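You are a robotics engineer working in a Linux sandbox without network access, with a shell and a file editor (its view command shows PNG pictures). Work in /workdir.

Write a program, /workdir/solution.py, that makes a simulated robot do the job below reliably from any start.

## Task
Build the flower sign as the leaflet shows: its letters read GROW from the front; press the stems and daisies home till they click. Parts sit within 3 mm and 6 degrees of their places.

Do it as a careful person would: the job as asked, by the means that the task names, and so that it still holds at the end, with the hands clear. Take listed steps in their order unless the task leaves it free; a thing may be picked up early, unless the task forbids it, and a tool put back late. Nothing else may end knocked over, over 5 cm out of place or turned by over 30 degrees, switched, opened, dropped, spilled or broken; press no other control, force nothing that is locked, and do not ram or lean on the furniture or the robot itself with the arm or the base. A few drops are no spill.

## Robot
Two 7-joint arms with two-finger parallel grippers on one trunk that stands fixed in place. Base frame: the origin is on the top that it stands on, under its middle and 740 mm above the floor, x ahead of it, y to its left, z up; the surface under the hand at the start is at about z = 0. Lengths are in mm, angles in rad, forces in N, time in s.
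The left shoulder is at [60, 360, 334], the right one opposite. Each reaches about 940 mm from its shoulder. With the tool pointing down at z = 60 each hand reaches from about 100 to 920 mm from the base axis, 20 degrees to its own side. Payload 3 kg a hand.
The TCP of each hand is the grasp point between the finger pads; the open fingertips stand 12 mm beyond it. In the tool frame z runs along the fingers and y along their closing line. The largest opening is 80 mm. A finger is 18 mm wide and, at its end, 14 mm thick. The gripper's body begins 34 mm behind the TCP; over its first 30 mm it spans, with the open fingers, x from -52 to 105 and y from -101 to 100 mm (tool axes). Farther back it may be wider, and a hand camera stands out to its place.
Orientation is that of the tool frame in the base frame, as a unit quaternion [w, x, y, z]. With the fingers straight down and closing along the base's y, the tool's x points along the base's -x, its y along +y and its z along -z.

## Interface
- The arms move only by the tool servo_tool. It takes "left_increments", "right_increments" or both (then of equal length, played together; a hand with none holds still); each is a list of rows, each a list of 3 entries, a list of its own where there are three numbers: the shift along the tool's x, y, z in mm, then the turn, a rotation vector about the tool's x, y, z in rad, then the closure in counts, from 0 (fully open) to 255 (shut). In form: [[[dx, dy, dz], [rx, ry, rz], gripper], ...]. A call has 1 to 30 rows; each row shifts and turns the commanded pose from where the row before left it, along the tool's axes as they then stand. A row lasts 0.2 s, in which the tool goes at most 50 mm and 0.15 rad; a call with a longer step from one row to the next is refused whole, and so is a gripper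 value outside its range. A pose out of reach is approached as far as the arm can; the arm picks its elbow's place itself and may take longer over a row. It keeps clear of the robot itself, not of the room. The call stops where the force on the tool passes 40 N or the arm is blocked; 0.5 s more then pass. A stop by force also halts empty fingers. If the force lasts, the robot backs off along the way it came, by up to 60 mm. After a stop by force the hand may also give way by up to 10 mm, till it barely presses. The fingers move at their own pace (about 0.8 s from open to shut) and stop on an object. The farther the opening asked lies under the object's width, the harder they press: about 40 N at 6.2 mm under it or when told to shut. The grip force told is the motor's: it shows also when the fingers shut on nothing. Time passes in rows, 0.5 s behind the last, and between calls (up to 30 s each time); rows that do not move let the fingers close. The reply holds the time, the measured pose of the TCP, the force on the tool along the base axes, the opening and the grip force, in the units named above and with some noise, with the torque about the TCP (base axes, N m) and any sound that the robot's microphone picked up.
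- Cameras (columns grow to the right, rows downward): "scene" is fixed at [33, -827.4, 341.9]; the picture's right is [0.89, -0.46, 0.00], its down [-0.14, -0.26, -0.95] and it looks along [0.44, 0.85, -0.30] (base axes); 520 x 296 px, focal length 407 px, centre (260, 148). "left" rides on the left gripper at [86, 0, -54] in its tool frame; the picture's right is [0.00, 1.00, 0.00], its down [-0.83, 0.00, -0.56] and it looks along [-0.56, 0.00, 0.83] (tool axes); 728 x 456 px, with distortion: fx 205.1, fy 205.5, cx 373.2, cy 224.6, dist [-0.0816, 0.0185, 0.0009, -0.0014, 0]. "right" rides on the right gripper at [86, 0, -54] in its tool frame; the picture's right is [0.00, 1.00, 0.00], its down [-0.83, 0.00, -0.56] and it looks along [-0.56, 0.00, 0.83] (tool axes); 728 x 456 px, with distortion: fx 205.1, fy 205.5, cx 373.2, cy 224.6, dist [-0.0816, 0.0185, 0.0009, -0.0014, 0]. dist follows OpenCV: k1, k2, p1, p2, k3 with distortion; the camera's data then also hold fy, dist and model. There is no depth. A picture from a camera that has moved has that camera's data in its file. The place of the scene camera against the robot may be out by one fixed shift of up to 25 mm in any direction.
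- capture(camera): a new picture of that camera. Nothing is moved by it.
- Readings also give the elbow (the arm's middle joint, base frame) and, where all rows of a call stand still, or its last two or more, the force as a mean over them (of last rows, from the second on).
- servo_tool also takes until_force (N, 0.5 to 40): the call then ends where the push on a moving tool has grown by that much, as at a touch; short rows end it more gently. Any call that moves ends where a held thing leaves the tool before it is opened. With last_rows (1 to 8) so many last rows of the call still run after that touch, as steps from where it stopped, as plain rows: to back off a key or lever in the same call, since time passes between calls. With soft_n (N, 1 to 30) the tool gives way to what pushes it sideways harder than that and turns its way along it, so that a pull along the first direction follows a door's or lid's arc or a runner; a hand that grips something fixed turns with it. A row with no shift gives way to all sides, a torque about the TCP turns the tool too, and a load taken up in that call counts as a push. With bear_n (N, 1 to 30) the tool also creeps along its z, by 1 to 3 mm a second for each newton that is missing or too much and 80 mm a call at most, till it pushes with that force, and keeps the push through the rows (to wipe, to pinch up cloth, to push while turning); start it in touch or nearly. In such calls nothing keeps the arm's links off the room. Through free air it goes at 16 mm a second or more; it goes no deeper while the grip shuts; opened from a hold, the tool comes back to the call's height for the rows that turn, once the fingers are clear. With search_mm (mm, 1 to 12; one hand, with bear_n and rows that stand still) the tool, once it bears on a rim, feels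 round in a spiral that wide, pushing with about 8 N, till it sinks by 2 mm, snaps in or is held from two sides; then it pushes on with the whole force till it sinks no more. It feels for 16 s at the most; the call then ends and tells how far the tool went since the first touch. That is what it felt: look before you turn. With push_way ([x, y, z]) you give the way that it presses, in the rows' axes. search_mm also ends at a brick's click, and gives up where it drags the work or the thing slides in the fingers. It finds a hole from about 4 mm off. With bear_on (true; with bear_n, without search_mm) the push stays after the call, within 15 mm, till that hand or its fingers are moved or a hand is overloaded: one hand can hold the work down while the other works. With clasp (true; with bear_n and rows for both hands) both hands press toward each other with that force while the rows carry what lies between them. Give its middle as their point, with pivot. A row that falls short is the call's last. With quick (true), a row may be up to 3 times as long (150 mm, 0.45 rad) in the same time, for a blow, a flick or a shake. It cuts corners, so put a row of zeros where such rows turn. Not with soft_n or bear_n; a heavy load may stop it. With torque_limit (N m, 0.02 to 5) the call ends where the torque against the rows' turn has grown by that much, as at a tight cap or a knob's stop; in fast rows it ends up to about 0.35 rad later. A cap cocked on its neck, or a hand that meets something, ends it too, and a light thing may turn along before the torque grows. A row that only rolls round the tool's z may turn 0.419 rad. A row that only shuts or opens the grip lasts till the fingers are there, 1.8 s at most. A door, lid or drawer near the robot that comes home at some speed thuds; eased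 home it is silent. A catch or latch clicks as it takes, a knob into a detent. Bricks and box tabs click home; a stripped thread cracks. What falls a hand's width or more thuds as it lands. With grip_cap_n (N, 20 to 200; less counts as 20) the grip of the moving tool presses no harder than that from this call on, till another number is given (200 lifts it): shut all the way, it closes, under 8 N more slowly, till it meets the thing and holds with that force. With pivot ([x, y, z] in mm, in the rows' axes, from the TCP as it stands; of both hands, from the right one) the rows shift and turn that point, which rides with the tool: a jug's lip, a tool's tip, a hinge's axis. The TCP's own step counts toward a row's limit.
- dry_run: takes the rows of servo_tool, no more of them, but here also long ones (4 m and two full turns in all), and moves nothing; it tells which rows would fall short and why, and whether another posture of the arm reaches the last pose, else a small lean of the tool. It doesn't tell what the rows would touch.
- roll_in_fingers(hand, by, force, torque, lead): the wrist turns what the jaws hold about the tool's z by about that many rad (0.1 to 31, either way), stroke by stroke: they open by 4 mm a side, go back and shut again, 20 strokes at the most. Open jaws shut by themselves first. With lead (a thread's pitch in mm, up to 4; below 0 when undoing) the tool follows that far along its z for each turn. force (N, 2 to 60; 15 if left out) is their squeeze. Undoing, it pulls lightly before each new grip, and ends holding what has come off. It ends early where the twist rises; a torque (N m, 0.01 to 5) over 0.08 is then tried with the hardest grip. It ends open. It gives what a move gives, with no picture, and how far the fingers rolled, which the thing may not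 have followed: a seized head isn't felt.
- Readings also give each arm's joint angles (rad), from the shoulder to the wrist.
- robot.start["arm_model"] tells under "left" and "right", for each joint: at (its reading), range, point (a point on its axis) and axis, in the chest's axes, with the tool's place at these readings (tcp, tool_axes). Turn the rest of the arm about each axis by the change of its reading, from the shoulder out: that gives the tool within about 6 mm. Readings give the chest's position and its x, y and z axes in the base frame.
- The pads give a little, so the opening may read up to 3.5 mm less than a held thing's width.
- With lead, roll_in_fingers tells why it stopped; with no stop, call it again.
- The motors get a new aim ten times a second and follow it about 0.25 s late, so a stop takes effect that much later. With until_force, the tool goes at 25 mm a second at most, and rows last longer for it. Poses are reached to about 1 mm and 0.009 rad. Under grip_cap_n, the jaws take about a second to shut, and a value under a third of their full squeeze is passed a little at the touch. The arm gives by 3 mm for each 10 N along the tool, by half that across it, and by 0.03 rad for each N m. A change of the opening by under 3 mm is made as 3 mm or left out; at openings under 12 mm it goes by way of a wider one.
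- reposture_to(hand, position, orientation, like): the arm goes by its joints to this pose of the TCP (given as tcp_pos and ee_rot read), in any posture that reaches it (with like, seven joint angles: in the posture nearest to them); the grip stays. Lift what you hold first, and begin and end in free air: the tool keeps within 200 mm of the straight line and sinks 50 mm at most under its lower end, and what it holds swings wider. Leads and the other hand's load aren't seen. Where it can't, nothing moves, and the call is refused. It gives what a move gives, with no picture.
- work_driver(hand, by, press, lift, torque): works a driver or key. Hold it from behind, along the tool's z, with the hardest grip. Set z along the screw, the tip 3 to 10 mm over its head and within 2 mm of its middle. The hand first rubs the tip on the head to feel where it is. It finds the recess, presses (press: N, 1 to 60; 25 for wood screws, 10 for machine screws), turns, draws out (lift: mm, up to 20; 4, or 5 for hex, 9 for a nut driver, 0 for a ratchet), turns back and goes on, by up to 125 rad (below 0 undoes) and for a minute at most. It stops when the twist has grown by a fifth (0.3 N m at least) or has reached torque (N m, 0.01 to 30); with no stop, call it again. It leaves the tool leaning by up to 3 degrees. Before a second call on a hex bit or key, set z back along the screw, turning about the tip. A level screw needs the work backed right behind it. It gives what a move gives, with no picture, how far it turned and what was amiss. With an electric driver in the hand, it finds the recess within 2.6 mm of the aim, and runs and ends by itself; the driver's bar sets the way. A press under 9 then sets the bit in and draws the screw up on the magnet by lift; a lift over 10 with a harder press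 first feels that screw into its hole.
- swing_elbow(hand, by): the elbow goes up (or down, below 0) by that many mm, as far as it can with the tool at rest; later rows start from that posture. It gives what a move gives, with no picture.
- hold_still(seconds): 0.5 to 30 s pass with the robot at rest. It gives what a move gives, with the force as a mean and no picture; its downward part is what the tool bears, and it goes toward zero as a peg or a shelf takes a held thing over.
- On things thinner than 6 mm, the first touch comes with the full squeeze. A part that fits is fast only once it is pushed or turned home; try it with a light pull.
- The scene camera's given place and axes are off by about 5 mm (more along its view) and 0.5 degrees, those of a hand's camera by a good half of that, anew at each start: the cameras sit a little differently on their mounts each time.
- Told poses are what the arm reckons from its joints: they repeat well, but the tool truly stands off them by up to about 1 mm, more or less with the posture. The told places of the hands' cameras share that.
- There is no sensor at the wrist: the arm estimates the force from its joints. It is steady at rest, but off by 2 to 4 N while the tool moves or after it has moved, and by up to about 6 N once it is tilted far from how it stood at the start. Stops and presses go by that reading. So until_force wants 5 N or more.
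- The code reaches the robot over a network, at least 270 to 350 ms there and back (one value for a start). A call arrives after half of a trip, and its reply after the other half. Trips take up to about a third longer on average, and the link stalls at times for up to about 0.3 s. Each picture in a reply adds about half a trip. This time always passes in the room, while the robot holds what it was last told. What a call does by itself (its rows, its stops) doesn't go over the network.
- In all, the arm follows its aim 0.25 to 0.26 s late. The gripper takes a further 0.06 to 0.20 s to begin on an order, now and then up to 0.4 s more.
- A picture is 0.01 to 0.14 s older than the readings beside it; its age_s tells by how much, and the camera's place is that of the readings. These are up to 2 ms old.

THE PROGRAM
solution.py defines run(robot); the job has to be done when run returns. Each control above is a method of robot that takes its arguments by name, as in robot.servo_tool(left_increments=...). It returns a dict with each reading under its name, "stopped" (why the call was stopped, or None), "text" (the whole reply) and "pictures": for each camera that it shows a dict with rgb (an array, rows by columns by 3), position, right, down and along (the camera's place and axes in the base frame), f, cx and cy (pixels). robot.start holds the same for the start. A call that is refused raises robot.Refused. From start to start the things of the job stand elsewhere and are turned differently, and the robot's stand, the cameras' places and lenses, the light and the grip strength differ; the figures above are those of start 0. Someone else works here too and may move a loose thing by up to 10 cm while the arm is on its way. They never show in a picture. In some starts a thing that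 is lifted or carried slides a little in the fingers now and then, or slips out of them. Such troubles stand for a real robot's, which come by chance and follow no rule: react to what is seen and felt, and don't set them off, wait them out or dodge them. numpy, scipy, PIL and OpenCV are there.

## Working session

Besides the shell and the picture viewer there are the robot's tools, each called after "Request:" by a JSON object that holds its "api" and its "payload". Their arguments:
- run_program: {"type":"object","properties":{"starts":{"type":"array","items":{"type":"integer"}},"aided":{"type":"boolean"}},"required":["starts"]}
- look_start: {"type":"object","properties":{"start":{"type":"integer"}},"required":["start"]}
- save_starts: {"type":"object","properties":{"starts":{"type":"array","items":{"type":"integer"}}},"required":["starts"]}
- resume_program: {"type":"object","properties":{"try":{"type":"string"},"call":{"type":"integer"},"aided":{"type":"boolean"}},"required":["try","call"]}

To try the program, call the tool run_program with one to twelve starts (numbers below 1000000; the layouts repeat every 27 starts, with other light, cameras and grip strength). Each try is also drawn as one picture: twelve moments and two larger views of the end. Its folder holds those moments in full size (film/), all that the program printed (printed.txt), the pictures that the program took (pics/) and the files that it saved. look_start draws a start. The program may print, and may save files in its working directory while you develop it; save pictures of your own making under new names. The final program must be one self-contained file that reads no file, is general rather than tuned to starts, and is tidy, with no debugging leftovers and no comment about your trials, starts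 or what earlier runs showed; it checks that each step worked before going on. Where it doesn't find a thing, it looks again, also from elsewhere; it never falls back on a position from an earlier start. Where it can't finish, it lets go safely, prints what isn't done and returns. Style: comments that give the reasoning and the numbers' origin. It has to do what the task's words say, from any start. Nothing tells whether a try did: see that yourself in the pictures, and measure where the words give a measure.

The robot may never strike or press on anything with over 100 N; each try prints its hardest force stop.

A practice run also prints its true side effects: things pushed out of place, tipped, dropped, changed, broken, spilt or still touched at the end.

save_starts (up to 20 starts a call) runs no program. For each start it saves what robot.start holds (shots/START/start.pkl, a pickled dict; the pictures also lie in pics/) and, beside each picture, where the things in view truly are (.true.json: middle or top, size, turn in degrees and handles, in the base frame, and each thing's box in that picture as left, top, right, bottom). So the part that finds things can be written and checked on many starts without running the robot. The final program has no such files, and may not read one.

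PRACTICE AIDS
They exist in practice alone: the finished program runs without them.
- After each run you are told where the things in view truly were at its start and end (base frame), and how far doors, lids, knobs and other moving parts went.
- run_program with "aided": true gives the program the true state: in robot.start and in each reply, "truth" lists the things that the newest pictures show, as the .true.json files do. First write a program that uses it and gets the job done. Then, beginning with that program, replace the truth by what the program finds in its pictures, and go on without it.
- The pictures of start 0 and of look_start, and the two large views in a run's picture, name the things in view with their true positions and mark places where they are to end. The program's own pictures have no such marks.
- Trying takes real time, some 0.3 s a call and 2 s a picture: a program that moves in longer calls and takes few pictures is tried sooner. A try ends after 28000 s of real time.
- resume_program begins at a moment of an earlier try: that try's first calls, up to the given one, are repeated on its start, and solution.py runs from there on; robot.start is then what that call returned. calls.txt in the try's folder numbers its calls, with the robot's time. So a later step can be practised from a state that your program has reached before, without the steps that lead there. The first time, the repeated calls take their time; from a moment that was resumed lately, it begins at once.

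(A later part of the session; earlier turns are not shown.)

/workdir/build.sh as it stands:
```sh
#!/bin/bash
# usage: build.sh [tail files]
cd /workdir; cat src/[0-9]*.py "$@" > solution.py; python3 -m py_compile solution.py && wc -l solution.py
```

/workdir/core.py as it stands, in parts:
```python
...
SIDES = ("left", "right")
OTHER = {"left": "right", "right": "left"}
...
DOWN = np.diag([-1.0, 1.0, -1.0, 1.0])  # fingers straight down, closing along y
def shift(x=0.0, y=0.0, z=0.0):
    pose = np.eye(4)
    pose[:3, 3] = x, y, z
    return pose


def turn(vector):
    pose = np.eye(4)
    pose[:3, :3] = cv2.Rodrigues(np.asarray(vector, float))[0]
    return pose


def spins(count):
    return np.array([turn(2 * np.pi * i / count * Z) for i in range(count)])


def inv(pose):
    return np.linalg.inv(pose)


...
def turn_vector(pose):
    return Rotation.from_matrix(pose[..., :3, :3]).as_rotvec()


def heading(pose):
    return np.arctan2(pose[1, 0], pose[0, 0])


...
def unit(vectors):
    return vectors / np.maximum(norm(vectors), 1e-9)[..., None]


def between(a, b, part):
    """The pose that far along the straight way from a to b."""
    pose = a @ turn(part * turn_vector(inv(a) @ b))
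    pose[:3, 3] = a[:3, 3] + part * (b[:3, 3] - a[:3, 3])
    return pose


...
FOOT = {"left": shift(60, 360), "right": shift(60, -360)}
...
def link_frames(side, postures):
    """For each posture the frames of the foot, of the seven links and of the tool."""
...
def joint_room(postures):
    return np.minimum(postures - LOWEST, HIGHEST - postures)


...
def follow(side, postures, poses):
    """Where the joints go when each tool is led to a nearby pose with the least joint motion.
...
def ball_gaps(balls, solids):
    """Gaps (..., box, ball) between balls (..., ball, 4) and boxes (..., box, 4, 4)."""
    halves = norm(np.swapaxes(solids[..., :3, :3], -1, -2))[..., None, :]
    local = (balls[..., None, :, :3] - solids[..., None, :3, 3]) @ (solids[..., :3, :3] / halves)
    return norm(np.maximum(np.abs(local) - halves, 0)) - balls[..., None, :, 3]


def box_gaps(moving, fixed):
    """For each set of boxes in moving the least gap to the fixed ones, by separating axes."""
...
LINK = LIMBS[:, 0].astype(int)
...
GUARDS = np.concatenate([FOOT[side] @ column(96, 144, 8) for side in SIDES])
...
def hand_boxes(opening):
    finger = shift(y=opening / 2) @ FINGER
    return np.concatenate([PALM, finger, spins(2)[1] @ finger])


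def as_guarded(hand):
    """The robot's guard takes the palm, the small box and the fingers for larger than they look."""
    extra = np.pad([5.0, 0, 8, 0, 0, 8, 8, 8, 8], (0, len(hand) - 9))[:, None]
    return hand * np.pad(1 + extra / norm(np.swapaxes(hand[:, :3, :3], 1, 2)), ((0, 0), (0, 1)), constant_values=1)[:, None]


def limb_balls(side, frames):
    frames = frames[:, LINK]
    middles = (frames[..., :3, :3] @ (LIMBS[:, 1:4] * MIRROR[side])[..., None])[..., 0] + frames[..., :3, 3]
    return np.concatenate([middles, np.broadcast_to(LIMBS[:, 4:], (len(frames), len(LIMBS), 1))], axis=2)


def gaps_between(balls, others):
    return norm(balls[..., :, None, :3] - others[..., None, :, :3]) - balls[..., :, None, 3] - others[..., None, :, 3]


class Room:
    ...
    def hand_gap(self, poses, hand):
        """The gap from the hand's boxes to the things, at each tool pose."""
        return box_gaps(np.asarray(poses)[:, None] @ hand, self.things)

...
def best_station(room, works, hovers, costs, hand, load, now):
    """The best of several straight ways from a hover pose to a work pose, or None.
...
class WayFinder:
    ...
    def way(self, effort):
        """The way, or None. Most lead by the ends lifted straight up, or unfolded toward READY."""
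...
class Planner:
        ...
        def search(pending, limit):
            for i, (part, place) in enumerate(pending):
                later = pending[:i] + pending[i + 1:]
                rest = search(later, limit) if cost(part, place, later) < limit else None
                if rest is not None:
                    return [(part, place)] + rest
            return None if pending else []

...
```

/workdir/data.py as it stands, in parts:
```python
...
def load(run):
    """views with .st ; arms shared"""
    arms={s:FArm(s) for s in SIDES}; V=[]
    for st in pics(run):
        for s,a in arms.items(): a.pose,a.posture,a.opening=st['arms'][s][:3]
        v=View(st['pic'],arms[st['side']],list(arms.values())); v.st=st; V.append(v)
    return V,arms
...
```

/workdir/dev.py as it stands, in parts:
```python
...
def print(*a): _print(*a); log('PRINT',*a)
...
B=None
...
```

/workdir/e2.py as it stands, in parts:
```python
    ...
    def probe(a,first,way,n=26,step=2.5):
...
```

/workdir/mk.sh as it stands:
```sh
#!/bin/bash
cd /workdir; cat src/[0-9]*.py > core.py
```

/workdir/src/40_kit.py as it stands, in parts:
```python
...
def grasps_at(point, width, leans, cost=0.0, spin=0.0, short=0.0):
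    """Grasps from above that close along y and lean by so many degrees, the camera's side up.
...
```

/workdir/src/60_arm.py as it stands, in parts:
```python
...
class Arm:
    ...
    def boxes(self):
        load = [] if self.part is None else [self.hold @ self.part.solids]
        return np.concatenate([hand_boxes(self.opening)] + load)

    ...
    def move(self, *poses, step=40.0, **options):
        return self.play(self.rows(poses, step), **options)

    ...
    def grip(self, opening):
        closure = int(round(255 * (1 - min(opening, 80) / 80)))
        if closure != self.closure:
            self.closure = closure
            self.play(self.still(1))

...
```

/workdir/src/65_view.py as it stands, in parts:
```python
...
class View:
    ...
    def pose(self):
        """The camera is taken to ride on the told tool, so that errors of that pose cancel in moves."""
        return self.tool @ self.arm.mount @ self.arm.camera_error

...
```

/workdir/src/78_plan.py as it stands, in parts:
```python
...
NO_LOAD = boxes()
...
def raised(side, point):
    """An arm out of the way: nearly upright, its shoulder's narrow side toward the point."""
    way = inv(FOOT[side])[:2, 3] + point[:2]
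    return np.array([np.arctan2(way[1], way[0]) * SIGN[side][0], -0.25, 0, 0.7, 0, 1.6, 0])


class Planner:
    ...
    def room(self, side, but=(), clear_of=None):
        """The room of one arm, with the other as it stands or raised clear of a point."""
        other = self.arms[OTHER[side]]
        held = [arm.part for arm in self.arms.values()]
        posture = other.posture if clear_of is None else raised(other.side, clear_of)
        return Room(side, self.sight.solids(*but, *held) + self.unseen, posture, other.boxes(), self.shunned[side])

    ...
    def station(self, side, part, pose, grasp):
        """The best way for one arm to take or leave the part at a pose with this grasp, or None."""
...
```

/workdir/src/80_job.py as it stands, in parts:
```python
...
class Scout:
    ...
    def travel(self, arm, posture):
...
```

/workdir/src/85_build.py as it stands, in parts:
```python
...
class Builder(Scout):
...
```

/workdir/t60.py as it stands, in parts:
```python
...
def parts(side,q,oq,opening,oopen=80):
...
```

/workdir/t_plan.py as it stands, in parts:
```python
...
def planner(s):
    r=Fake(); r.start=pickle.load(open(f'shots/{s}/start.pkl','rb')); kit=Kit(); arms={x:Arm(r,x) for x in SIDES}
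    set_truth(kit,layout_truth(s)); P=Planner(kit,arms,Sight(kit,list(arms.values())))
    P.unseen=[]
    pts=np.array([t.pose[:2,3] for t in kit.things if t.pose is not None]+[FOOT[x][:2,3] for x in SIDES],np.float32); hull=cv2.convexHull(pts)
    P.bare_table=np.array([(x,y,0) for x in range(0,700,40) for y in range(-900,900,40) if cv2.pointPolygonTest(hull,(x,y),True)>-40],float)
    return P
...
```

```bash
cd /workdir; cat t_guard5.py | head -60; echo ------; cat t_guard.py | head -40; echo -----; ls runs | head -40 | tr '\n' ' '; grep -l dry_run runs/0[01]*/solution.py
```

```text
import core
from core import *
import pickle,collections
np.set_printoptions(precision=0,suppress=True,linewidth=200)
R=pickle.load(open('guard.pkl','rb')); pole=FIXED[-4:]
def col(radius,height,n):
    side=radius*np.tan(np.pi/2/n); return np.concatenate([turn(i*np.pi/n*Z)@boxes((-radius,radius,-side,side,0,height)) for i in range(n)])
K=np.concatenate([FOOT[s]@col(96,144,8) for s in SIDES]+[pole])
L0=LIMBS.copy()
def lb(side,q):
    LIMBS[:]=L0
    if side==name:
        for l,c in [(5,2),(1,2),(2,3),(3,2),(4,3),(6,3),(7,2)]: LIMBS[LINK==l,c]*=-1
    return limb_balls(link_frames(side,q))[0]
for name in SIDES:
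    S=collections.defaultdict(list)
    for e in R:
        if e['why']=='free': continue
        fr=link_frames(e['side'],e['q']); B=lb(e['side'],e['q']); H=fr[0,8]@hand_boxes(e['op']); O=lb(OTHER[e['side']],e['oq'])
        c={'cyl':box_gaps(H[None],K)[0]+.01,'ballK':ball_gaps(B[LINK>=5],K).min(),'self':gaps_between(B[LINK<=2],B[LINK>=5]).min(),'selfhand':ball_gaps(B[LINK<=5],H).min(),
           'other':gaps_between(O,B[LINK>=2]).min(),'otherhand':ball_gaps(O,H).min()}
        k=min(c,key=c.get); S[k].append(c[k])
    print(name)
    for k in sorted(S): print('  ',k,len(S[k]),np.percentile(S[k],[0,10,25,50,75,90,100]))
------
from core import *
import pickle,glob,re,collections
np.set_printoptions(precision=0,suppress=True,linewidth=200)
D=[d for f in sorted(glob.glob('runs/021_*/probe.pkl')) for d in pickle.load(open(f,'rb'))]
R=[]
for d in D:
    m=re.search(r'\(row (\d+): ([^;]*); short by ([\d.]+)',d['msg']); r=int(m.group(1)); why=m.group(2)
    q=d['q'][None]; qs=[]
    for p in d['poses'][:r]:
        q=follow(d['side'],q,p[None])[0]; qs.append(q[0])
    if r<3: continue
    step=apart(d['poses'][r-2],d['poses'][r-1])[0]; f=np.clip(1-float(m.group(3))/step,-.3,1)
    R.append(dict(side=d['side'],q=qs[-2]+f*(qs[-1]-qs[-2]),oq=d['oq'],op=d['op'],own=d['own'],why='body' if 'body' in why else 'other' if 'other' in why else 'free',r=r,qs=np.array(qs[:-1])))
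pickle.dump(R,open('guard.pkl','wb'))
hn=['palm1','palm2','box','cam','stalk','f','f','f','f']
S=collections.defaultdict(list)
for e in R:
    if e['why']=='free': continue
    fr=link_frames(e['side'],e['q']); B=limb_balls(fr)[0]; H=fr[0,8]@hand_boxes(e['op'])
    O=B if e['own'] else limb_balls(link_frames(OTHER[e['side']],e['oq']))[0]
    idx=np.nonzero(LINK<=2)[0]; j5=np.nonzero(LINK>=5)[0]
    g=np.vstack([ball_gaps(O[idx],H),gaps_between(B[j5],O[idx])]); names=hn+[f'L{LINK[j]}' for j in j5]
    i,j=np.unravel_index(np.argmin(g),g.shape); S[e['why'],e['own'],names[i],f'L{LINK[j]}#{j}'].append(g.min())
for k in sorted(S): print(k,len(S[k]),np.percentile(S[k],[0,25,50,75,100]))
-----
002_start1 004_start0 005_start0 006_start0 007_start0 008_start0 009_start18 010_start0 011_start10 011_start2 011_start5 012_start0 013_start0 014_start0 015_start0 016_start0 017_start0 018_start2 018_start5 019_start27 019_start28 019_start29 019_start30 019_start31 019_start32 020_start34 020_start35 020_start39 020_start42 020_start44 020_start46 020_start48 020_start49 020_start50 020_start51 020_start52 020_start53 021_start27 021_start28 021_start29 runs/005_start0/solution.py
runs/007_start0/solution.py
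runs/011_start10/solution.py
runs/011_start2/solution.py
runs/011_start5/solution.py
runs/013_start0/solution.py
runs/014_start0/solution.py
runs/015_start0/solution.py
runs/016_start0/solution.py
runs/017_start0/solution.py
runs/018_start2/solution.py
runs/018_start5/solution.py
runs/019_start27/solution.py
runs/019_start28/solution.py
runs/019_start29/solution.py
runs/019_start30/solution.py
runs/019_start31/solution.py
runs/019_start32/solution.py
```

```bash
cd /workdir; ./mk.sh; cat > t61.py <<'E'
from t60 import *
P=planner(7); kit=P.kit
for p in kit.parts[:8]: p.fitted=True
kit.daisies[1].fitted=True
d=kit.daisies[0]; print(d.pose[:3,3])
for side in SIDES:
  for lean,short in ((-30,2),(-24,0),(-15,0),(30,0),(45,0),(52,0),(56,3),(60,6)):
    g=grasps_at((0,0,17),46.,[lean],short=short)[0]
    st=P.station(side,d,d.pose,g)
    if st:
        q=follow(side,[st.posture],st.work[None])[0][0]
        print(side,lean,'%.1f'%st.cost,q,st.work[:3,0],parts(side,q,raised(OTHER[side],d.pose[:3,3]),51))
    else: print(side,lean,None)
E
OMP_NUM_THREADS=1 python3 t61.py
```

```text
[ 143. -257.    0.]
left -30 6.1 [ 1.81  0.75 -0.31  1.94  1.79  0.3  -1.88] [ 0.19  0.84 -0.5 ] ['self 197.4(12, 2)', 'arm-other 30.9(14, 5)', 'hand-own 53.8(1, 21)', 'hand-otherarm 17.3(7, 2)', 'guard [13.3 21.2 -4.3 40.  40.  23.5 36.9 -0.9  7.1]', 'armguard 54.8(12, 13)']
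left -24 6.3 [ 1.29  0.71  0.17  1.99  0.89  0.27 -1.71] [ 0.59  0.7  -0.41] ['self 193.8(12, 2)', 'arm-other 49.9(19, 9)', 'hand-own 48.6(1, 21)', 'hand-otherarm 19.3(2, 0)', 'guard [22.1 27.9 -4.4 40.  40.  12.9 22.2 10.7 24.4]', 'armguard 47.0(10, 23)']
left -15 None
left 30 None
left 45 8.7 [ 1.81  0.79 -0.49  1.97  1.88  0.86  0.75] [-0.45 -0.54  0.71] ['self 194.9(12, 2)', 'arm-other 89.2(14, 5)', 'hand-own 55.4(4, 21)', 'hand-otherarm 28.8(7, 2)', 'guard [36.4 40.  40.  -9.6 32.8 10.2 26.7 10.6 25.1]', 'armguard 87.9(10, 13)']
left 52 9.2 [ 1.89  0.77 -0.44  2.02  2.7   0.59  0.57] [-0.04 -0.61  0.79] ['self 191.0(12, 2)', 'arm-other 105.9(13, 6)', 'hand-own 55.8(4, 21)', 'hand-otherarm 9.0(5, 2)', 'guard [17.7 32.4 40.  -0.6 34.1 -9.5  3.2 23.9 40. ]', 'armguard 89.3(11, 23)']
left 56 None
left 60 None
right -30 None
right -24 9.8 [ 1.12  0.55  0.18  2.71  2.6  -0.35  0.35] [ 0.06  0.91 -0.41] ['self 78.1(7, 10)', 'arm-other 326.4(15, 4)', 'hand-own 10.9(7, 2)', 'hand-otherarm 409.7(3, 2)', 'guard [-1.4  4.4 -9.9 40.  40.  25.  37.9 -7.2 -0. ]', 'armguard 39.8(10, 23)']
right -15 None
right 30 None
right 45 8.9 [-0.31  0.54  0.86  2.9  -0.75  0.9   0.54] [-0.45 -0.54  0.71] ['self 19.6(9, 6)', 'arm-other 412.0(25, 0)', 'hand-own 28.8(7, 2)', 'hand-otherarm 406.4(1, 0)', 'guard [36.4 40.  40.  -9.6 32.8 10.2 26.7 10.6 25.1]', 'armguard 87.5(10, 13)']
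right 52 8.8 [ 0.37  0.46  0.61  2.85 -0.75  0.99  0.32] [-0.04 -0.61  0.79] ['self 49.0(9, 5)', 'arm-other 327.1(21, 0)', 'hand-own 9.0(5, 2)', 'hand-otherarm 429.7(1, 2)', 'guard [17.7 32.4 40.  -0.6 34.1 -9.5  3.2 23.9 40. ]', 'armguard 88.3(11, 13)']
right 56 None
right 60 None
```

```bash
cd /workdir; cat > p_guard.py <<'E'

import pickle,re,time
def run(robot):
    b=Builder(robot); L,R=b.arms['left'],b.arms['right']
    for arm in b.arms.values(): arm.move(shift(z=420 - arm.pose[2, 3]) @ arm.pose)
    b.planner.unseen=[boxes((-1000, 1000, -1000, 1000, 0, 270))]
    foot=FOOT['right'][:3,3]
    b.travel(R,raised('right',foot+np.array([.6,.8,0])))
    rng=np.random.default_rng(int(robot.start['left_tcp_pos'][0]*10)%1000+int(time.time())%1000); D=[]
    t0=time.time()
    for yaw0,opening in ((0.9,55),(0.9+np.pi,55),(0.9+np.pi/2,25),(0.9-np.pi/2,25),(0.9,0),(0.9+np.pi,0)):
        tool=shift(330,-130,400)@turn(yaw0*Z)@DOWN
        st=best_station(b.planner.room('left'),tool[None],tool[None],np.zeros(1),L.boxes(),NO_LOAD,L.posture)
        if not st: print('no station',yaw0); continue
        try: b.travel(L,st.posture)
        except Trouble as e: print(e); continue
        L.grip(opening); H=as_guarded(hand_boxes(L.opening)); n=0
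        while n<130:
            az=rng.uniform(0.2,1.4); way=np.array([np.cos(az),np.sin(az),0]); z=rng.choice([rng.uniform(12,40),rng.uniform(12,170)])
            lean=np.radians(rng.uniform(-35,76)); yaw=yaw0+rng.uniform(-1.2,1.2)
            rot=turn(yaw*Z)@turn(lean*Y)@DOWN
            rs=np.arange(330,60,-2.); P=np.array([shift(*(foot+r*way+z*Z))@rot for r in rs])
            g=box_gaps(P[:,None]@H,GUARDS)
            if g.min()>-15: continue
            k=np.argmax(g<28)
            if k==0: continue
            poses=[shift(z=150)@P[k],P[k]]+[shift(*(-6*i*way))@P[k] for i in range(1,15)]
            q=L.posture[None]; qs=[]; ok=True
            for i in range(1,9): q,arr=follow('left',q,between(L.pose,poses[0],i/8)[None])
            for p in poses[1:]:
                q,arr=follow('left',q,p[None]); qs.append(q[0]); ok&=arr[0] and joint_room(q).min()>0.03
            if not ok and rng.random()<0.97: continue
            rows=[]; here=L.pose
            for p in poses:
                c=inv(here)@p; rows.append([c[:3,3].tolist(),turn_vector(c).tolist(),L.closure]); here=p
            r=robot.dry_run(left_increments=rows); n+=1
            msg=[v for k_,v in r.items() if 'fall short' in k_]
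            D.append(dict(poses=np.array(poses),qs=np.array(qs),oq=R.posture,op=L.opening,msg=msg[0] if msg else '',way=way,ok=ok))
        pickle.dump(D,open('probe.pkl','wb')); print(yaw0,len(D),time.time()-t0)
E
./build.sh p_guard.py
```

```text
2196 solution.py
```

Request:
{"api": "run_program", "payload": {"starts": [88,7], "aided": true}}

```text
start 88: the program crashed; ended at 3 s after 2 calls; force stops 0; side effects: none; picture: runs/029_start88/film.png
truly, at the start (base frame, mm): sign plinth middle [294.0, 155.0, 14.0], turned 73.0 degrees; gee letter middle [302.0, 469.0, 53.0], turned 111.0 degrees; ar letter middle [236.0, 445.0, 53.0], turned -69.0 degrees; oh letter middle [202.0, 534.0, 53.0], turned -69.0 degrees; double-u letter middle [269.0, 556.0, 53.0], turned -69.0 degrees; little pot middle [77.0, -128.0, 14.0], turned 160.0 degrees; little pot middle [8.0, 102.0, 14.0], turned -90.0 degrees; long stem middle [298.0, -235.0, 75.0], turned -89.0 degrees; daisy head middle [143.0, -257.0, 9.0], turned -49.0 degrees; daisy head middle [442.0, -181.0, 9.0], turned -14.0 degrees; leaflet middle [538.0, 170.0, 133.0], turned -85.0 degrees; letter holder middle [252.0, 503.0, 11.0], turned -69.0 degrees; masking tape middle [600.0, 740.0, 13.0], turned -90.0 degrees
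truly, at the end (base frame, mm): sign plinth middle [294.0, 155.0, 14.0], turned 73.0 degrees; gee letter middle [302.0, 469.0, 53.0], turned 111.0 degrees; ar letter middle [236.0, 445.0, 53.0], turned -69.0 degrees; oh letter middle [202.0, 534.0, 53.0], turned -69.0 degrees; double-u letter middle [269.0, 556.0, 53.0], turned -69.0 degrees; little pot middle [77.0, -128.0, 14.0], turned 160.0 degrees; little pot middle [8.0, 102.0, 14.0], turned -90.0 degrees; long stem middle [298.0, -235.0, 75.0], turned -89.0 degrees; daisy head middle [143.0, -257.0, 9.0], turned -49.0 degrees; daisy head middle [442.0, -181.0, 9.0], turned -14.0 degrees; leaflet middle [538.0, 170.0, 133.0], turned -85.0 degrees; letter holder middle [252.0, 503.0, 11.0], turned -69.0 degrees
Traceback (most recent call last):
  File "solution.py", line 2165, in run
    b.travel(R,raised('right',foot+np.array([.6,.8,0])))
    ~~~~~~~~^^^^^^^^^^^^^^^^^^^^^^^^^^^^^^^^^^^^^^^^^^^^
  File "solution.py", line 1807, in travel
    kept_to_plan = all(arm.reposture(stop) for stop in self.planner.stops(arm, posture))
                                                       ~~~~~~~~~~~~~~~~~~^^^^^^^^^^^^^^
  File "solution.py", line 1585, in stops
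    raise Trouble(f"there is no clear way for the {arm.side} arm")
<run_path>.Trouble: there is no clear way for the right arm

start 7: the program crashed; ended at 3 s after 2 calls; force stops 0; side effects: none; picture: runs/029_start7/film.png
truly, at the start (base frame, mm): sign plinth middle [294.0, 155.0, 14.0], turned 73.0 degrees; gee letter middle [302.0, 469.0, 53.0], turned 111.0 degrees; ar letter middle [236.0, 445.0, 53.0], turned -69.0 degrees; oh letter middle [202.0, 534.0, 53.0], turned -69.0 degrees; double-u letter middle [269.0, 556.0, 53.0], turned -69.0 degrees; little pot middle [8.0, 102.0, 14.0], turned -90.0 degrees; daisy head middle [442.0, -181.0, 9.0], turned -14.0 degrees; leaflet middle [538.0, 170.0, 133.0], turned -85.0 degrees; letter holder middle [252.0, 503.0, 11.0], turned -69.0 degrees
truly, at the end (base frame, mm): sign plinth middle [294.0, 155.0, 14.0], turned 73.0 degrees; gee letter middle [302.0, 469.0, 53.0], turned 111.0 degrees; ar letter middle [236.0, 445.0, 53.0], turned -69.0 degrees; oh letter middle [202.0, 534.0, 53.0], turned -69.0 degrees; double-u letter middle [269.0, 556.0, 53.0], turned -69.0 degrees; little pot middle [8.0, 102.0, 14.0], turned -90.0 degrees; daisy head middle [442.0, -181.0, 9.0], turned -14.0 degrees; leaflet middle [538.0, 170.0, 133.0], turned -85.0 degrees; letter holder middle [252.0, 503.0, 11.0], turned -69.0 degrees
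Traceback (most recent call last):
  File "solution.py", line 2165, in run
    b.travel(R,raised('right',foot+np.array([.6,.8,0])))
    ~~~~~~~~^^^^^^^^^^^^^^^^^^^^^^^^^^^^^^^^^^^^^^^^^^^^
  File "solution.py", line 1807, in travel
    kept_to_plan = all(arm.reposture(stop) for stop in self.planner.stops(arm, posture))
                                                       ~~~~~~~~~~~~~~~~~~^^^^^^^^^^^^^^
  File "solution.py", line 1585, in stops
    raise Trouble(f"there is no clear way for the {arm.side} arm")
<run_path>.Trouble: there is no clear way for the right arm
```

```bash
cd /workdir; sed -i '/b.planner.unseen=/d' p_guard.py; ./build.sh p_guard.py
```

```text
2195 solution.py
```

Request:
{"api": "run_program", "payload": {"starts": [88,7], "aided": true}}

```text
start 88: the program ran to its end; ended at 409 s after 792 calls; force stops 0; side effects: none; picture: runs/030_start88/film.png
truly, at the start (base frame, mm): sign plinth middle [294.0, 155.0, 14.0], turned 73.0 degrees; gee letter middle [302.0, 469.0, 53.0], turned 111.0 degrees; ar letter middle [236.0, 445.0, 53.0], turned -69.0 degrees; oh letter middle [202.0, 534.0, 53.0], turned -69.0 degrees; double-u letter middle [269.0, 556.0, 53.0], turned -69.0 degrees; little pot middle [77.0, -128.0, 14.0], turned 160.0 degrees; little pot middle [8.0, 102.0, 14.0], turned -90.0 degrees; long stem middle [298.0, -235.0, 75.0], turned -89.0 degrees; daisy head middle [143.0, -257.0, 9.0], turned -49.0 degrees; daisy head middle [442.0, -181.0, 9.0], turned -14.0 degrees; leaflet middle [538.0, 170.0, 133.0], turned -85.0 degrees; letter holder middle [252.0, 503.0, 11.0], turned -69.0 degrees; masking tape middle [600.0, 740.0, 13.0], turned -90.0 degrees
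truly, at the end (base frame, mm): sign plinth middle [294.0, 155.0, 14.0], turned 73.0 degrees; gee letter middle [302.0, 469.0, 53.0], turned 111.0 degrees; ar letter middle [236.0, 445.0, 53.0], turned -69.0 degrees; oh letter middle [202.0, 534.0, 53.0], turned -69.0 degrees; double-u letter middle [269.0, 556.0, 53.0], turned -69.0 degrees; little pot middle [77.0, -128.0, 14.0], turned 160.0 degrees; little pot middle [8.0, 102.0, 14.0], turned -90.0 degrees; long stem middle [298.0, -235.0, 75.0], turned -89.0 degrees; daisy head middle [143.0, -257.0, 9.0], turned -49.0 degrees; daisy head middle [442.0, -181.0, 9.0], turned -14.0 degrees; flower holder middle [257.0, -195.0, 14.0], turned -89.0 degrees
0.9 130 168.02548575401306
4.0415926535897935 260 301.78712701797485
2.4707963267948965 390 446.84326934814453
-0.6707963267948965 520 588.1239342689514
0.9 650 741.0745513439178
4.0415926535897935 780 883.3334476947784

start 7: the program ran to its end; ended at 330 s after 792 calls; force stops 0; side effects: none; picture: runs/030_start7/film.png
truly, at the start (base frame, mm): sign plinth middle [294.0, 155.0, 14.0], turned 73.0 degrees; gee letter middle [302.0, 469.0, 53.0], turned 111.0 degrees; ar letter middle [236.0, 445.0, 53.0], turned -69.0 degrees; oh letter middle [202.0, 534.0, 53.0], turned -69.0 degrees; double-u letter middle [269.0, 556.0, 53.0], turned -69.0 degrees; little pot middle [8.0, 102.0, 14.0], turned -90.0 degrees; daisy head middle [442.0, -181.0, 9.0], turned -14.0 degrees; leaflet middle [538.0, 170.0, 133.0], turned -85.0 degrees; letter holder middle [252.0, 503.0, 11.0], turned -69.0 degrees
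truly, at the end (base frame, mm): sign plinth middle [294.0, 155.0, 14.0], turned 73.0 degrees; gee letter middle [302.0, 469.0, 53.0], turned 111.0 degrees; ar letter middle [236.0, 445.0, 53.0], turned -69.0 degrees; oh letter middle [202.0, 534.0, 53.0], turned -69.0 degrees; double-u letter middle [269.0, 556.0, 53.0], turned -69.0 degrees; little pot middle [8.0, 102.0, 14.0], turned -90.0 degrees; daisy head middle [442.0, -181.0, 9.0], turned -14.0 degrees; flower holder middle [257.0, -195.0, 14.0], turned -89.0 degrees
0.9 130 159.63515090942383
4.0415926535897935 260 289.1503584384918
2.4707963267948965 390 423.39538383483887
-0.6707963267948965 520 552.9414720535278
0.9 650 689.8855223655701
4.0415926535897935 780 839.2006211280823
```

```bash
cd /workdir; cat > t62.py <<'E'
from core import *
import pickle,glob,re,collections
np.set_printoptions(precision=1,suppress=True,linewidth=200)
D=[d for f in sorted(glob.glob('runs/030_*/probe.pkl')) for d in pickle.load(open(f,'rb'))]
R=[]; C=collections.Counter()
for d in D:
    m=re.search(r'\(row (\d+): ([^;]*); short by ([\d.]+)',d['msg'])
    if not m: C['free']+=1; continue
    r=int(m[1]); C[m[2][:40],min(r,4)]+=1
    if r<4 or 'body' not in m[2] or not d['ok']: continue
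    p=shift(*(float(m[3])*d['way']))@d['poses'][r-1]
    R.append(dict(pose=p,op=d['op'],q=d['qs'][r-2],oq=d['oq'],short=float(m[3]),way=d['way'],tail=d['msg'].split(';')[2][:25]))
print(C); print(len(R)); print(collections.Counter(e['short'] for e in R)); print(collections.Counter(e['tail'] for e in R))
pickle.dump(R,open('guard2.pkl','wb'))
S=collections.defaultdict(list)
for e in R:
    H=e['pose']@hand_boxes(e['op']); g=np.array([box_gaps(H[None,k:k+1],GUARDS)[0] for k in range(9)])
    O=limb_balls('right',link_frames('right',e['oq']))[0]; B=limb_balls('left',link_frames('left',e['q']))[0]
    c={f'h{[0,1,2,3,4,5,6,5,6][k]}-drum':g[k] for k in np.argsort(-g)}
    c['hand-other']=ball_gaps(O[LINK>=1],H).min(); c['limb-other']=gaps_between(O,B[LINK>=2]).min(); c['limb-drum']=ball_gaps(B[LINK>=2],GUARDS).min()
    k=min(c,key=c.get); S[k].append(c[k])
for k in sorted(S): print(k,len(S[k]),np.percentile(S[k],[0,5,25,50,75,95,100]))
E
OMP_NUM_THREADS=1 python3 t62.py
```

```text
Counter({("the arm would meet the robot's body", 4): 1137, ('the arm would meet the other arm', 4): 138, ('the arm would meet the other arm', 1): 132, ('the arm would meet the other arm', 2): 60, ("the arm would meet the robot's body", 1): 53, ("the arm would meet the robot's body", 2): 38, ("the arm would meet the robot's body", 3): 2})
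1136
Counter({4.0: 242, 8.0: 212, 5.0: 209, 7.0: 188, 6.0: 156, 9.0: 67, 3.0: 62})
Counter({' no clear posture reaches': 1136})
h0-drum 193 [-7.  -4.1 -0.9  1.3  5.2  7.6 16. ]
h1-drum 396 [-14.7  -9.6  -3.6  -0.    4.    8.8  13.9]
h2-drum 91 [ 5.3  6.2  7.1  7.9  8.9  9.9 10. ]
h3-drum 225 [-8.8 -7.2 -4.6 -2.5 -0.   4.7 13. ]
h5-drum 128 [-24.  -13.2   4.    6.4   7.6   9.   12. ]
hand-other 8 [-7.8 -7.1 -3.6 -1.7  3.   6.8  7.7]
limb-drum 45 [-41.1 -24.4 -14.8  -3.9   4.4  11.8  13.4]
limb-other 50 [-39.6 -30.4 -13.8  -8.1  -1.2   7.3  14.1]
```

```bash
cd /workdir; cat > t63.py <<'E'
from core import *
import pickle,collections,sys
np.set_printoptions(precision=1,suppress=True,linewidth=200)
R=pickle.load(open('guard2.pkl','rb'))
keep=[]
for e in R:
    O=limb_balls('right',link_frames('right',e['oq']))[0]; B=limb_balls('left',link_frames('left',e['q']))[0]; H=e['pose']@hand_boxes(e['op'])
    if min(ball_gaps(B[LINK>=2][:-3],GUARDS).min(),gaps_between(O,B[LINK>=2][:-3]).min())>12: keep.append(e)
R=keep; print(len(R))
P=np.array([inv(FOOT['right'])@e['pose'] for e in R]); OP=np.array([e['op'] for e in R])
g=np.linspace(0,1,7); U=np.array([p for p in itertools.product(g,np.linspace(0,1,13),g) if any(c in (0,1) for c in p)])
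def drum(p,Rr,H,rr=0):
    a=np.hypot(p[...,0],p[...,1])-Rr+rr; b=p[...,2]-H+rr
    return np.hypot(np.maximum(a,0),np.maximum(b,0))+np.minimum(np.maximum(a,b),0)-rr
def boxgap(s,r,H,rr,yoff=None):
    s=np.reshape(s,(3,2)); pts=s[:,0]+U*(s[:,1]-s[:,0])
    out=[]
    for sg in ((1,) if yoff is None else (1,-1)):
        w=np.einsum('nij,pj->npi',P[:,:3,:3],pts*[1,sg,1])+P[:,None,:3,3]
        if yoff is not None: w=w+(sg*yoff[:,None]*P[:,:3,1])[:,None]
        out.append(drum(w,96,H,rr).min(axis=1)-r)
    return np.min(out,axis=0)
names=['palm1','palm2','box','cam','finger','flange']
x0=np.array([144,2, 12,92,-50,-44,18, 12,85,-95,-60,24, -52,16,-82,-46,8, 85,103,12,-75,-56,10, 9,14,-6,12,8, 20,-160,-110,30.])
def gaps(x):
    H,rr=x[:2]; a=x[2:7]; b=x[7:12]; c=x[12:17]; d=x[17:23]; f=x[23:28]; l=x[28:]
    return np.array([boxgap([-a[0],a[0],-a[1],a[1],a[2],a[3]],a[4],H,rr),boxgap([-b[0],b[0],-b[1],b[1],b[2],b[3]],b[4],H,rr),
        boxgap([c[0],-20,-c[1],c[1],c[2],c[3]],c[4],H,rr),boxgap([d[0],d[1],-d[2],d[2],d[3],d[4]],d[5],H,rr),
        boxgap([-f[0],f[0],0,f[1],f[2],f[3]],f[4],H,rr,OP/2),boxgap([-l[0],l[0],-l[0],l[0],l[1],l[2]],l[3],H,rr)])
if __name__=='__main__':
    x=x0
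    for sc in (4,1.5):
        x=least_squares(lambda x:np.append(gaps(x).min(axis=0),0.05*(x-x0)),x,loss='soft_l1',f_scale=sc,diff_step=None,x_scale=5,max_nfev=25).x
    G=gaps(x); k=G.argmin(axis=0); print(x[:2],x[2:7],x[7:12],x[12:17],x[17:23],x[23:28],x[28:],sep='\n')
    for i,n in enumerate(names): print(n,(k==i).sum(),np.percentile(G[i,k==i],[0,5,25,50,75,95,100]) if (k==i).any() else '')
    np.save('gx.npy',x)
E
time OMP_NUM_THREADS=1 python3 t63.py
```

```text
Still running in the background as job /tmp/bash_jobs.1000/f52cdb21109f (pid 9875).
```

```bash
kill -- -$(cat /tmp/bash_jobs.1000/f52cdb21109f/pid); cat /tmp/bash_jobs.1000/f52cdb21109f/stdout; cd /workdir; cat > t63.py <<'E'
from core import *
import pickle,collections,sys,time
np.set_printoptions(precision=1,suppress=True,linewidth=200)
R=pickle.load(open('guard2.pkl','rb'))
keep=[]
for e in R:
    O=limb_balls('right',link_frames('right',e['oq']))[0]; B=limb_balls('left',link_frames('left',e['q']))[0]; H=e['pose']@hand_boxes(e['op'])
    if min(ball_gaps(B[LINK>=2][:-3],GUARDS).min(),gaps_between(O,B[LINK>=2][:-3]).min())>12: keep.append(e)
R=keep; print(len(R))
P=np.array([inv(FOOT['right'])@e['pose'] for e in R]); OP=np.array([e['op'] for e in R]); PI=inv(P)
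def drum(p,Rr,H,rr=0):
    a=np.hypot(p[...,0],p[...,1])-Rr+rr; b=p[...,2]-H+rr
    return np.hypot(np.maximum(a,0),np.maximum(b,0))+np.minimum(np.maximum(a,b),0)-rr
def boxgap(s,r,H,rr,yoff=0):
    # alternating projections between the box and a slightly shrunk drum
    s=np.reshape(s,(3,2)); lo=s[:,0]+np.outer(yoff*np.ones(len(P)),Y); hi=s[:,1]+np.outer(yoff*np.ones(len(P)),Y)
    p=(lo+hi)/2; sh=rr+25
    for _ in range(25):
        w=np.einsum('nij,nj->ni',P[:,:3,:3],p)+P[:,:3,3]; rad=np.hypot(w[:,0],w[:,1]); c=w.copy()
        c[:,:2]*=np.minimum(1,(96-rr)/rad)[:,None]; c[:,2]=np.minimum(c[:,2],H-rr)
        n=unit(w-c+1e-6*w*[1,1,0])
        p=np.clip(np.einsum('nij,nj->ni',PI[:,:3,:3],w-25*n)+PI[:,:3,3],lo,hi)
    return drum(np.einsum('nij,nj->ni',P[:,:3,:3],p)+P[:,:3,3],96,H,rr)-r
names=['palm1','palm2','box','cam','finger','flange']
x0=np.array([144,2, 12,92,-50,-44,18, 12,85,-95,-60,24, -52,16,-82,-46,8, 85,103,12,-75,-56,10, 9,14,-6,12,8, 20,-160,-110,30.])
SL=[slice(2,7),slice(7,12),slice(12,17),slice(17,23),slice(23,28),slice(28,32)]
def gap(x,i):
    H,rr=x[:2]; a=x[SL[i]]
    if i<2: return boxgap([-a[0],a[0],-a[1],a[1],a[2],a[3]],a[4],H,rr)
    if i==2: return boxgap([a[0],-20,-a[1],a[1],a[2],a[3]],a[4],H,rr)
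    if i==3: return boxgap([a[0],a[1],-a[2],a[2],a[3],a[4]],a[5],H,rr)
    if i==4: return np.minimum(boxgap([-a[0],a[0],0,a[1],a[2],a[3]],a[4],H,rr,OP/2),boxgap([-a[0],a[0],-a[1],0,a[2],a[3]],a[4],H,rr,-OP/2))
    return boxgap([-a[0],a[0],-a[0],a[0],a[1],a[2]],a[3],H,rr)
def gaps(x): return np.array([gap(x,i) for i in range(6)])
if __name__=='__main__':
    x=x0.copy(); t0=time.time()
    for it in range(14):
        G=gaps(x); k=G.argmin(axis=0); r=G.min(axis=0); J=np.zeros((len(r),len(x)))
        for j in range(len(x)):
            y=x.copy(); y[j]+=0.5
            if j<2: J[:,j]=(gaps(y)[k,np.arange(len(r))]-r)/0.5
            else:
                i=[n for n,s in enumerate(SL) if s.start<=j<s.stop][0]; J[:,j]=(k==i)*(gap(y,i)-G[i])/0.5
        w=1/(1+(r/max(1.5,5-it/2))**2)
        x=x-np.linalg.solve(J.T*w@J+(0.3+0.01)*np.eye(len(x)),J.T@(w*r)+0.01*(x-x0))
        if time.time()-t0>100: break
    G=gaps(x); k=G.argmin(axis=0); print(it,x[:2],*[x[s] for s in SL],sep='\n')
    for i,n in enumerate(names): print(n,(k==i).sum(),np.percentile(G[i,k==i],[0,5,25,50,75,95,100]) if (k==i).any() else '')
    np.save('gx.npy',x)
E
time OMP_NUM_THREADS=1 timeout 200 python3 t63.py
```

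```text
1011
[146.6  -5.6]
[ 11.1  93.4 -46.1 -79.8  15.9]
[  28.9   97.4 -138.8  -32.9   -5.4]
[-54.9  16.4 -77.4 -44.4   5.8]
[ 93.   97.6   4.4 -77.3 -65.5  20. ]
[11.  15.2 -6.  10.6  7. ]
[  44.9 -225.5  -89.6    2.4]
palm1 409 [-5.2 -2.7 -1.1 -0.   1.1  2.9 15.8]
palm2 111 [-17.3  -8.5  -2.4   0.1   2.    8.3  11.2]
box 105 [-2.  -1.3 -0.5 -0.   0.5  1.2  1.9]
cam 174 [-4.8 -3.5 -1.3  0.   1.3  2.8 10.1]
finger 169 [-34.5 -15.9  -2.3   0.2   1.5   2.8   5.5]
flange 43 [-9.6 -9.1 -5.2 -0.2  3.9  8.4  9.7]
1011
13
[147.3  -6.5]
[ 11.5  93.2 -60.8 -46.8  16.1]
[  10.7   80.9 -111.2  -70.1   22.8]
[-53.7  16.  -77.8 -44.5   7. ]
[ 92.6  98.3   4.6 -77.6 -65.9  19.5]
[11.3 16.2 -5.9 13.7  5.3]
[  24.9 -174.3 -110.    23.2]
palm1 385 [-4.8 -2.5 -0.8 -0.   1.   2.8 15.9]
palm2 156 [-12.7 -10.6  -5.5  -0.5   3.4   8.1  10.2]
box 106 [-2.1 -1.3 -0.5  0.   0.5  1.3  5.8]
cam 168 [-4.6 -3.3 -1.2  0.1  1.3  3.   9.9]
finger 177 [-35.9 -16.4  -2.6  -0.5   0.8   1.9   4.9]
flange 19 [-4.4 -2.9 -0.8  0.7  4.5  9.6 12.5]bash: kill: (-9875) - No such process

real	0m3.062s
user	0m2.929s
sys	0m0.076s
```

```bash
cd /workdir; cat > t64.py <<'E'
from t63 import *
x=np.load('gx.npy'); G=gaps(x); k=G.argmin(axis=0); r=G.min(axis=0)
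for part in (4,1):
  print(names[part])
  for i in sorted(np.nonzero(k==part)[0],key=lambda i:r[i])[::5]:
    p=P[i]; e=R[i]; way=e['way']; 
    print('%.1f'%r[i],'second %.1f %s'%(np.sort(G[:,i])[1],names[np.argsort(G[:,i])[1]]),'op',e['op'],'r %.0f z %.0f az %.0f'%(np.hypot(*p[:2,3]),p[2,3],np.degrees(np.arctan2(way[1],way[0]))),'lean %.0f'%np.degrees(np.arcsin(p[2,0])),'inward in tool',np.round(-way@p[:3,:3],2).tolist())
E
OMP_NUM_THREADS=1 timeout 200 python3 t64.py
```

```text
1011
finger
-35.9 second 4.8 cam op 0.0 r 86 z 13 az 37 lean 75 inward in tool [0.24, -0.39, 0.89]
-21.0 second 7.0 cam op 0.0 r 103 z 17 az 14 lean 68 inward in tool [0.32, 0.52, 0.79]
-15.9 second 5.1 cam op 55.0 r 107 z 23 az 22 lean 64 inward in tool [0.43, -0.28, 0.86]
-14.4 second 24.4 cam op 55.0 r 112 z 22 az 48 lean 71 inward in tool [0.29, 0.38, 0.87]
-10.9 second 1.2 cam op 55.1 r 127 z 15 az 77 lean 52 inward in tool [0.5, -0.59, 0.63]
-9.2 second 2.3 cam op 55.1 r 133 z 17 az 60 lean 48 inward in tool [0.49, -0.69, 0.54]
-6.9 second 1.8 cam op 0.0 r 112 z 27 az 64 lean 59 inward in tool [0.52, -0.05, 0.85]
-5.2 second 0.9 cam op 0.0 r 120 z 14 az 12 lean 56 inward in tool [0.4, 0.7, 0.59]
-3.1 second 3.5 cam op 0.0 r 122 z 22 az 53 lean 56 inward in tool [0.38, -0.72, 0.57]
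-2.4 second 16.4 palm1 op 0.0 r 119 z 126 az 13 lean -24 inward in tool [-0.86, 0.36, 0.38]
-1.8 second 45.3 palm1 op 25.0 r 117 z 131 az 18 lean 73 inward in tool [0.28, -0.14, 0.95]
-1.4 second 1.5 cam op 55.0 r 115 z 22 az 41 lean 57 inward in tool [0.54, -0.04, 0.84]
-1.2 second 14.1 palm1 op 0.0 r 124 z 77 az 33 lean 50 inward in tool [0.51, -0.61, 0.6]
-1.1 second 24.5 cam op 0.0 r 123 z 34 az 36 lean 67 inward in tool [0.34, -0.52, 0.78]
-1.0 second 7.6 cam op 55.1 r 121 z 47 az 40 lean 56 inward in tool [0.55, -0.23, 0.81]
-0.8 second 3.5 palm1 op 55.0 r 139 z 118 az 35 lean -21 inward in tool [-0.69, 0.68, 0.27]
-0.6 second 20.9 palm1 op 55.1 r 144 z 136 az 32 lean 52 inward in tool [0.41, -0.75, 0.52]
-0.5 second 8.8 cam op 0.0 r 121 z 30 az 21 lean 58 inward in tool [0.51, 0.24, 0.83]
-0.4 second 22.6 palm1 op 0.0 r 122 z 116 az 78 lean 37 inward in tool [0.76, -0.33, 0.57]
-0.2 second 29.7 palm1 op 55.0 r 122 z 124 az 43 lean 40 inward in tool [0.75, -0.24, 0.62]
-0.0 second 26.4 cam op 55.1 r 128 z 38 az 18 lean 64 inward in tool [0.4, 0.38, 0.83]
0.2 second 27.4 palm1 op 0.0 r 122 z 131 az 65 lean 32 inward in tool [0.8, -0.31, 0.51]
0.3 second 48.4 palm1 op 55.1 r 124 z 152 az 24 lean 49 inward in tool [0.63, 0.27, 0.73]
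0.4 second 41.9 palm1 op 0.0 r 123 z 133 az 37 lean 69 inward in tool [0.33, -0.38, 0.87]
0.6 second 4.7 palm1 op 0.0 r 125 z 107 az 59 lean 68 inward in tool [0.24, -0.78, 0.58]
0.6 second 30.7 palm1 op 0.0 r 125 z 108 az 59 lean 59 inward in tool [0.44, 0.5, 0.75]
0.8 second 3.4 cam op 0.0 r 126 z 21 az 39 lean 53 inward in tool [0.46, 0.64, 0.62]
0.8 second 7.5 cam op 0.0 r 124 z 40 az 22 lean 56 inward in tool [0.52, 0.36, 0.78]
1.0 second 38.1 palm1 op 24.8 r 125 z 101 az 76 lean 53 inward in tool [0.58, 0.29, 0.77]
1.1 second 23.6 palm1 op 0.0 r 126 z 89 az 54 lean 60 inward in tool [0.4, -0.6, 0.69]
1.2 second 21.5 cam op 55.0 r 121 z 38 az 24 lean 64 inward in tool [0.43, 0.16, 0.89]
1.3 second 24.8 cam op 55.0 r 123 z 74 az 31 lean 53 inward in tool [0.59, 0.21, 0.78]
1.6 second 46.4 palm1 op 0.0 r 120 z 114 az 54 lean 67 inward in tool [0.39, 0.05, 0.92]
1.8 second 23.7 cam op 0.0 r 121 z 68 az 48 lean 58 inward in tool [0.53, 0.07, 0.84]
2.1 second 10.3 palm1 op 55.0 r 149 z 93 az 56 lean 74 inward in tool [0.14, -0.86, 0.49]
3.1 second 3.4 cam op 0.0 r 124 z 27 az 56 lean 54 inward in tool [0.58, 0.19, 0.8]
palm2
-12.7 second 3.4 flange op 25.0 r 209 z 28 az 31 lean -32 inward in tool [0.64, -0.66, -0.4]
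-11.1 second -5.7 flange op 0.0 r 192 z 23 az 73 lean 23 inward in tool [-0.75, -0.58, -0.32]
-10.2 second -0.8 palm1 op 55.1 r 178 z 23 az 59 lean 9 inward in tool [-0.71, -0.69, -0.11]
-9.7 second 5.5 flange op 24.8 r 208 z 32 az 43 lean -29 inward in tool [0.67, -0.64, -0.37]
-8.1 second -3.8 palm1 op 25.0 r 155 z 61 az 68 lean -0 inward in tool [-0.77, -0.64, 0.01]
-7.4 second 4.6 palm1 op 55.0 r 193 z 20 az 29 lean 15 inward in tool [-0.67, -0.72, -0.18]
-6.7 second 1.4 palm1 op 24.8 r 203 z 15 az 80 lean 17 inward in tool [-0.54, -0.82, -0.17]
-6.0 second -5.9 flange op 0.0 r 163 z 16 az 40 lean 7 inward in tool [-0.84, -0.54, -0.11]
-5.4 second 7.3 palm1 op 25.0 r 214 z 24 az 29 lean -27 inward in tool [0.53, -0.8, -0.27]
-4.6 second -2.4 palm1 op 55.1 r 166 z 29 az 41 lean -1 inward in tool [-0.71, -0.7, 0.01]
-3.9 second 13.9 palm1 op 24.8 r 234 z 78 az 59 lean 55 inward in tool [-0.34, 0.8, -0.49]
-2.8 second -1.8 palm1 op 25.0 r 195 z 31 az 68 lean 6 inward in tool [-0.5, -0.86, -0.05]
-1.9 second 5.6 palm1 op 55.0 r 224 z 64 az 55 lean 45 inward in tool [-0.35, 0.87, -0.34]
-1.5 second -1.2 palm1 op 25.0 r 184 z 16 az 71 lean -1 inward in tool [0.59, -0.8, -0.01]
-1.3 second 2.5 palm1 op 25.0 r 221 z 35 az 20 lean 46 inward in tool [-0.31, 0.9, -0.32]
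-0.8 second 0.4 box op 0.0 r 149 z 25 az 29 lean -8 inward in tool [-0.78, -0.61, 0.11]
-0.4 second -0.1 palm1 op 55.1 r 145 z 13 az 75 lean -13 inward in tool [-0.76, 0.63, 0.17]
0.2 second 3.5 palm1 op 24.8 r 219 z 28 az 40 lean 36 inward in tool [-0.34, 0.91, -0.25]
0.4 second 6.6 palm1 op 0.0 r 214 z 31 az 60 lean -21 inward in tool [0.47, -0.86, -0.18]
0.8 second 4.7 palm1 op 25.0 r 216 z 74 az 58 lean 27 inward in tool [-0.43, 0.88, -0.22]
1.9 second 20.6 palm1 op 55.0 r 237 z 16 az 64 lean 46 inward in tool [-0.43, -0.79, -0.45]
2.5 second 26.1 palm1 op 0.0 r 238 z 27 az 57 lean 44 inward in tool [-0.49, 0.73, -0.47]
2.9 second 4.2 palm1 op 0.0 r 214 z 42 az 31 lean 19 inward in tool [-0.37, -0.92, -0.13]
3.4 second 25.9 flange op 55.1 r 250 z 40 az 53 lean 57 inward in tool [-0.4, 0.67, -0.62]
4.0 second 14.0 palm1 op 0.0 r 223 z 21 az 49 lean -27 inward in tool [0.49, -0.83, -0.25]
4.9 second 7.0 box op 55.0 r 160 z 35 az 71 lean -3 inward in tool [-0.81, 0.58, 0.04]
5.4 second 6.5 flange op 24.8 r 191 z 50 az 53 lean 18 inward in tool [-0.84, 0.47, -0.27]
6.3 second 17.9 palm1 op 55.1 r 210 z 13 az 38 lean 16 inward in tool [-0.65, 0.73, -0.19]
7.0 second 22.7 flange op 0.0 r 234 z 21 az 26 lean 36 inward in tool [-0.6, 0.67, -0.43]
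7.8 second 13.6 flange op 0.0 r 192 z 31 az 35 lean 13 inward in tool [-0.81, 0.56, -0.19]
9.1 second 19.9 flange op 55.1 r 228 z 13 az 36 lean 30 inward in tool [-0.66, 0.65, -0.38]
10.2 second 12.1 flange op 24.8 r 195 z 34 az 48 lean 15 inward in tool [-0.83, 0.51, -0.23]
```

```bash
cd /workdir; cat > t65.py <<'E'
import t63
from t_plan import *
x=np.load('gx.npy')
def true_gap(poses,op,side='right'):
    t63.P=inv(FOOT[side])@poses; t63.PI=inv(t63.P); t63.OP=np.full(len(poses),op); return t63.gaps(x)
P=planner(7); kit=P.kit
for p in kit.parts[:8]: p.fitted=True
kit.daisies[1].fitted=True
d=kit.daisies[0]; room=P.room('left',but=[d],clear_of=d.pose[:3,3])
for lean,short in ((-33,6),(-30,2),(-30,4),(-27,0),(-24,0),(-24,4),(-15,0),(30,0),(45,0),(52,0),(52,4),(55,4),(58,7)):
    g=grasps_at((0,0,17),46.,[lean],short=short)[0]; W=d.pose@spins(72)@g.pose
    G=true_gap(W,51); h=np.min([room.hand_gap(shift(z=u)@W,hand_boxes(51)) for u in (0,20,40)],axis=0)
    ok=(G.min(axis=0)>-2)
    print(lean,short,[('%.0f'%np.degrees(heading(W[i])),'%.0f%s'%(G[:,i].min(),t63.names[G[:,i].argmin()][:1]),'%.0f'%h[i]) for i in np.nonzero(ok)[0]])
E
OMP_NUM_THREADS=1 timeout 200 python3 t65.py | tr -d "'"
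```

```text
1011
-33 6 [(16, -1f, -6), (21, 2f, -6), (26, 6f, -6), (31, 8b, -6), (36, 9b, -6), (41, 10b, -6), (46, 11b, -8), (51, 12b, -7), (56, 11b, -8), (61, 10b, -6), (66, 9b, -6), (71, 8b, -2), (76, 6f, 2), (81, 3f, 2), (86, -0f, 2)]
-30 2 [(21, 1f, -3), (26, 2b, -3), (31, 2b, -3), (36, 3b, -3), (41, 4b, -3), (46, 6b, -4), (51, 6b, -3), (56, 6b, -4), (61, 4b, -3), (66, 3b, -3), (71, 2b, -1), (76, 2b, 4), (81, 1f, 4)]
-30 4 [(16, -2f, -1), (21, 2f, -1), (26, 2b, -1), (31, 3b, -1), (36, 4b, -1), (41, 5b, -1), (46, 7b, -4), (51, 7b, -3), (56, 7b, -4), (61, 5b, -1), (66, 4b, -1), (71, 3b, -1), (76, 2b, 5), (81, 2f, 5), (86, -1f, 5)]
-27 0 [(36, -1b, 1), (41, -0b, 0), (46, 1b, -0), (51, 2b, 0), (56, 1b, -0), (61, -0b, 1), (66, -1b, 1), (71, -2b, 1)]
-24 0 [(51, -2b, 2)]
-24 4 [(41, -2b, 3), (46, -1b, 3), (51, -0b, 4), (56, -1b, 3), (61, -2b, 4)]
-15 0 []
30 0 []
45 0 []
52 0 [(-159, -1f, -6), (-154, 2f, -4), (-149, 5f, -4), (-144, 7c, -4), (-139, 8c, -4), (-134, 8c, -2), (-129, 8c, 1), (-124, 8c, -1), (-119, 8c, -4), (-114, 7c, -1), (-109, 5f, -4), (-104, 2f, -7), (-99, -1f, -1)]
52 4 [(-164, -2f, -8), (-159, 2f, -6), (-154, 5f, -1), (-149, 8f, -1), (-144, 10c, -1), (-139, 11c, -1), (-134, 11c, -1), (-129, 11c, 1), (-124, 11c, -1), (-119, 11c, -1), (-114, 10c, -0), (-109, 9f, -4), (-104, 5f, -3), (-99, 2f, 3), (-94, -1f, 5)]
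55 4 [(-164, -1f, -12), (-159, 2f, -6), (-154, 5f, -5), (-149, 9f, -5), (-144, 12f, -5), (-139, 15f, -5), (-134, 17f, -4), (-129, 18c, -2), (-124, 17f, -4), (-119, 15f, -4), (-114, 12f, -2), (-109, 9f, -6), (-104, 5f, -4), (-99, 2f, 2), (-94, -1f, 3)]
58 7 [(-169, -2f, -16), (-164, 1f, -14), (-159, 4f, -7), (-154, 8f, -7), (-149, 11f, -7), (-144, 15f, -7), (-139, 17f, -7), (-134, 20f, -7), (-129, 22f, -4), (-124, 20f, -6), (-119, 17f, -2), (-114, 15f, -5), (-109, 12f, -7), (-104, 8f, -1), (-99, 5f, 1), (-94, 1f, 1), (-89, -2f, 1)]
```

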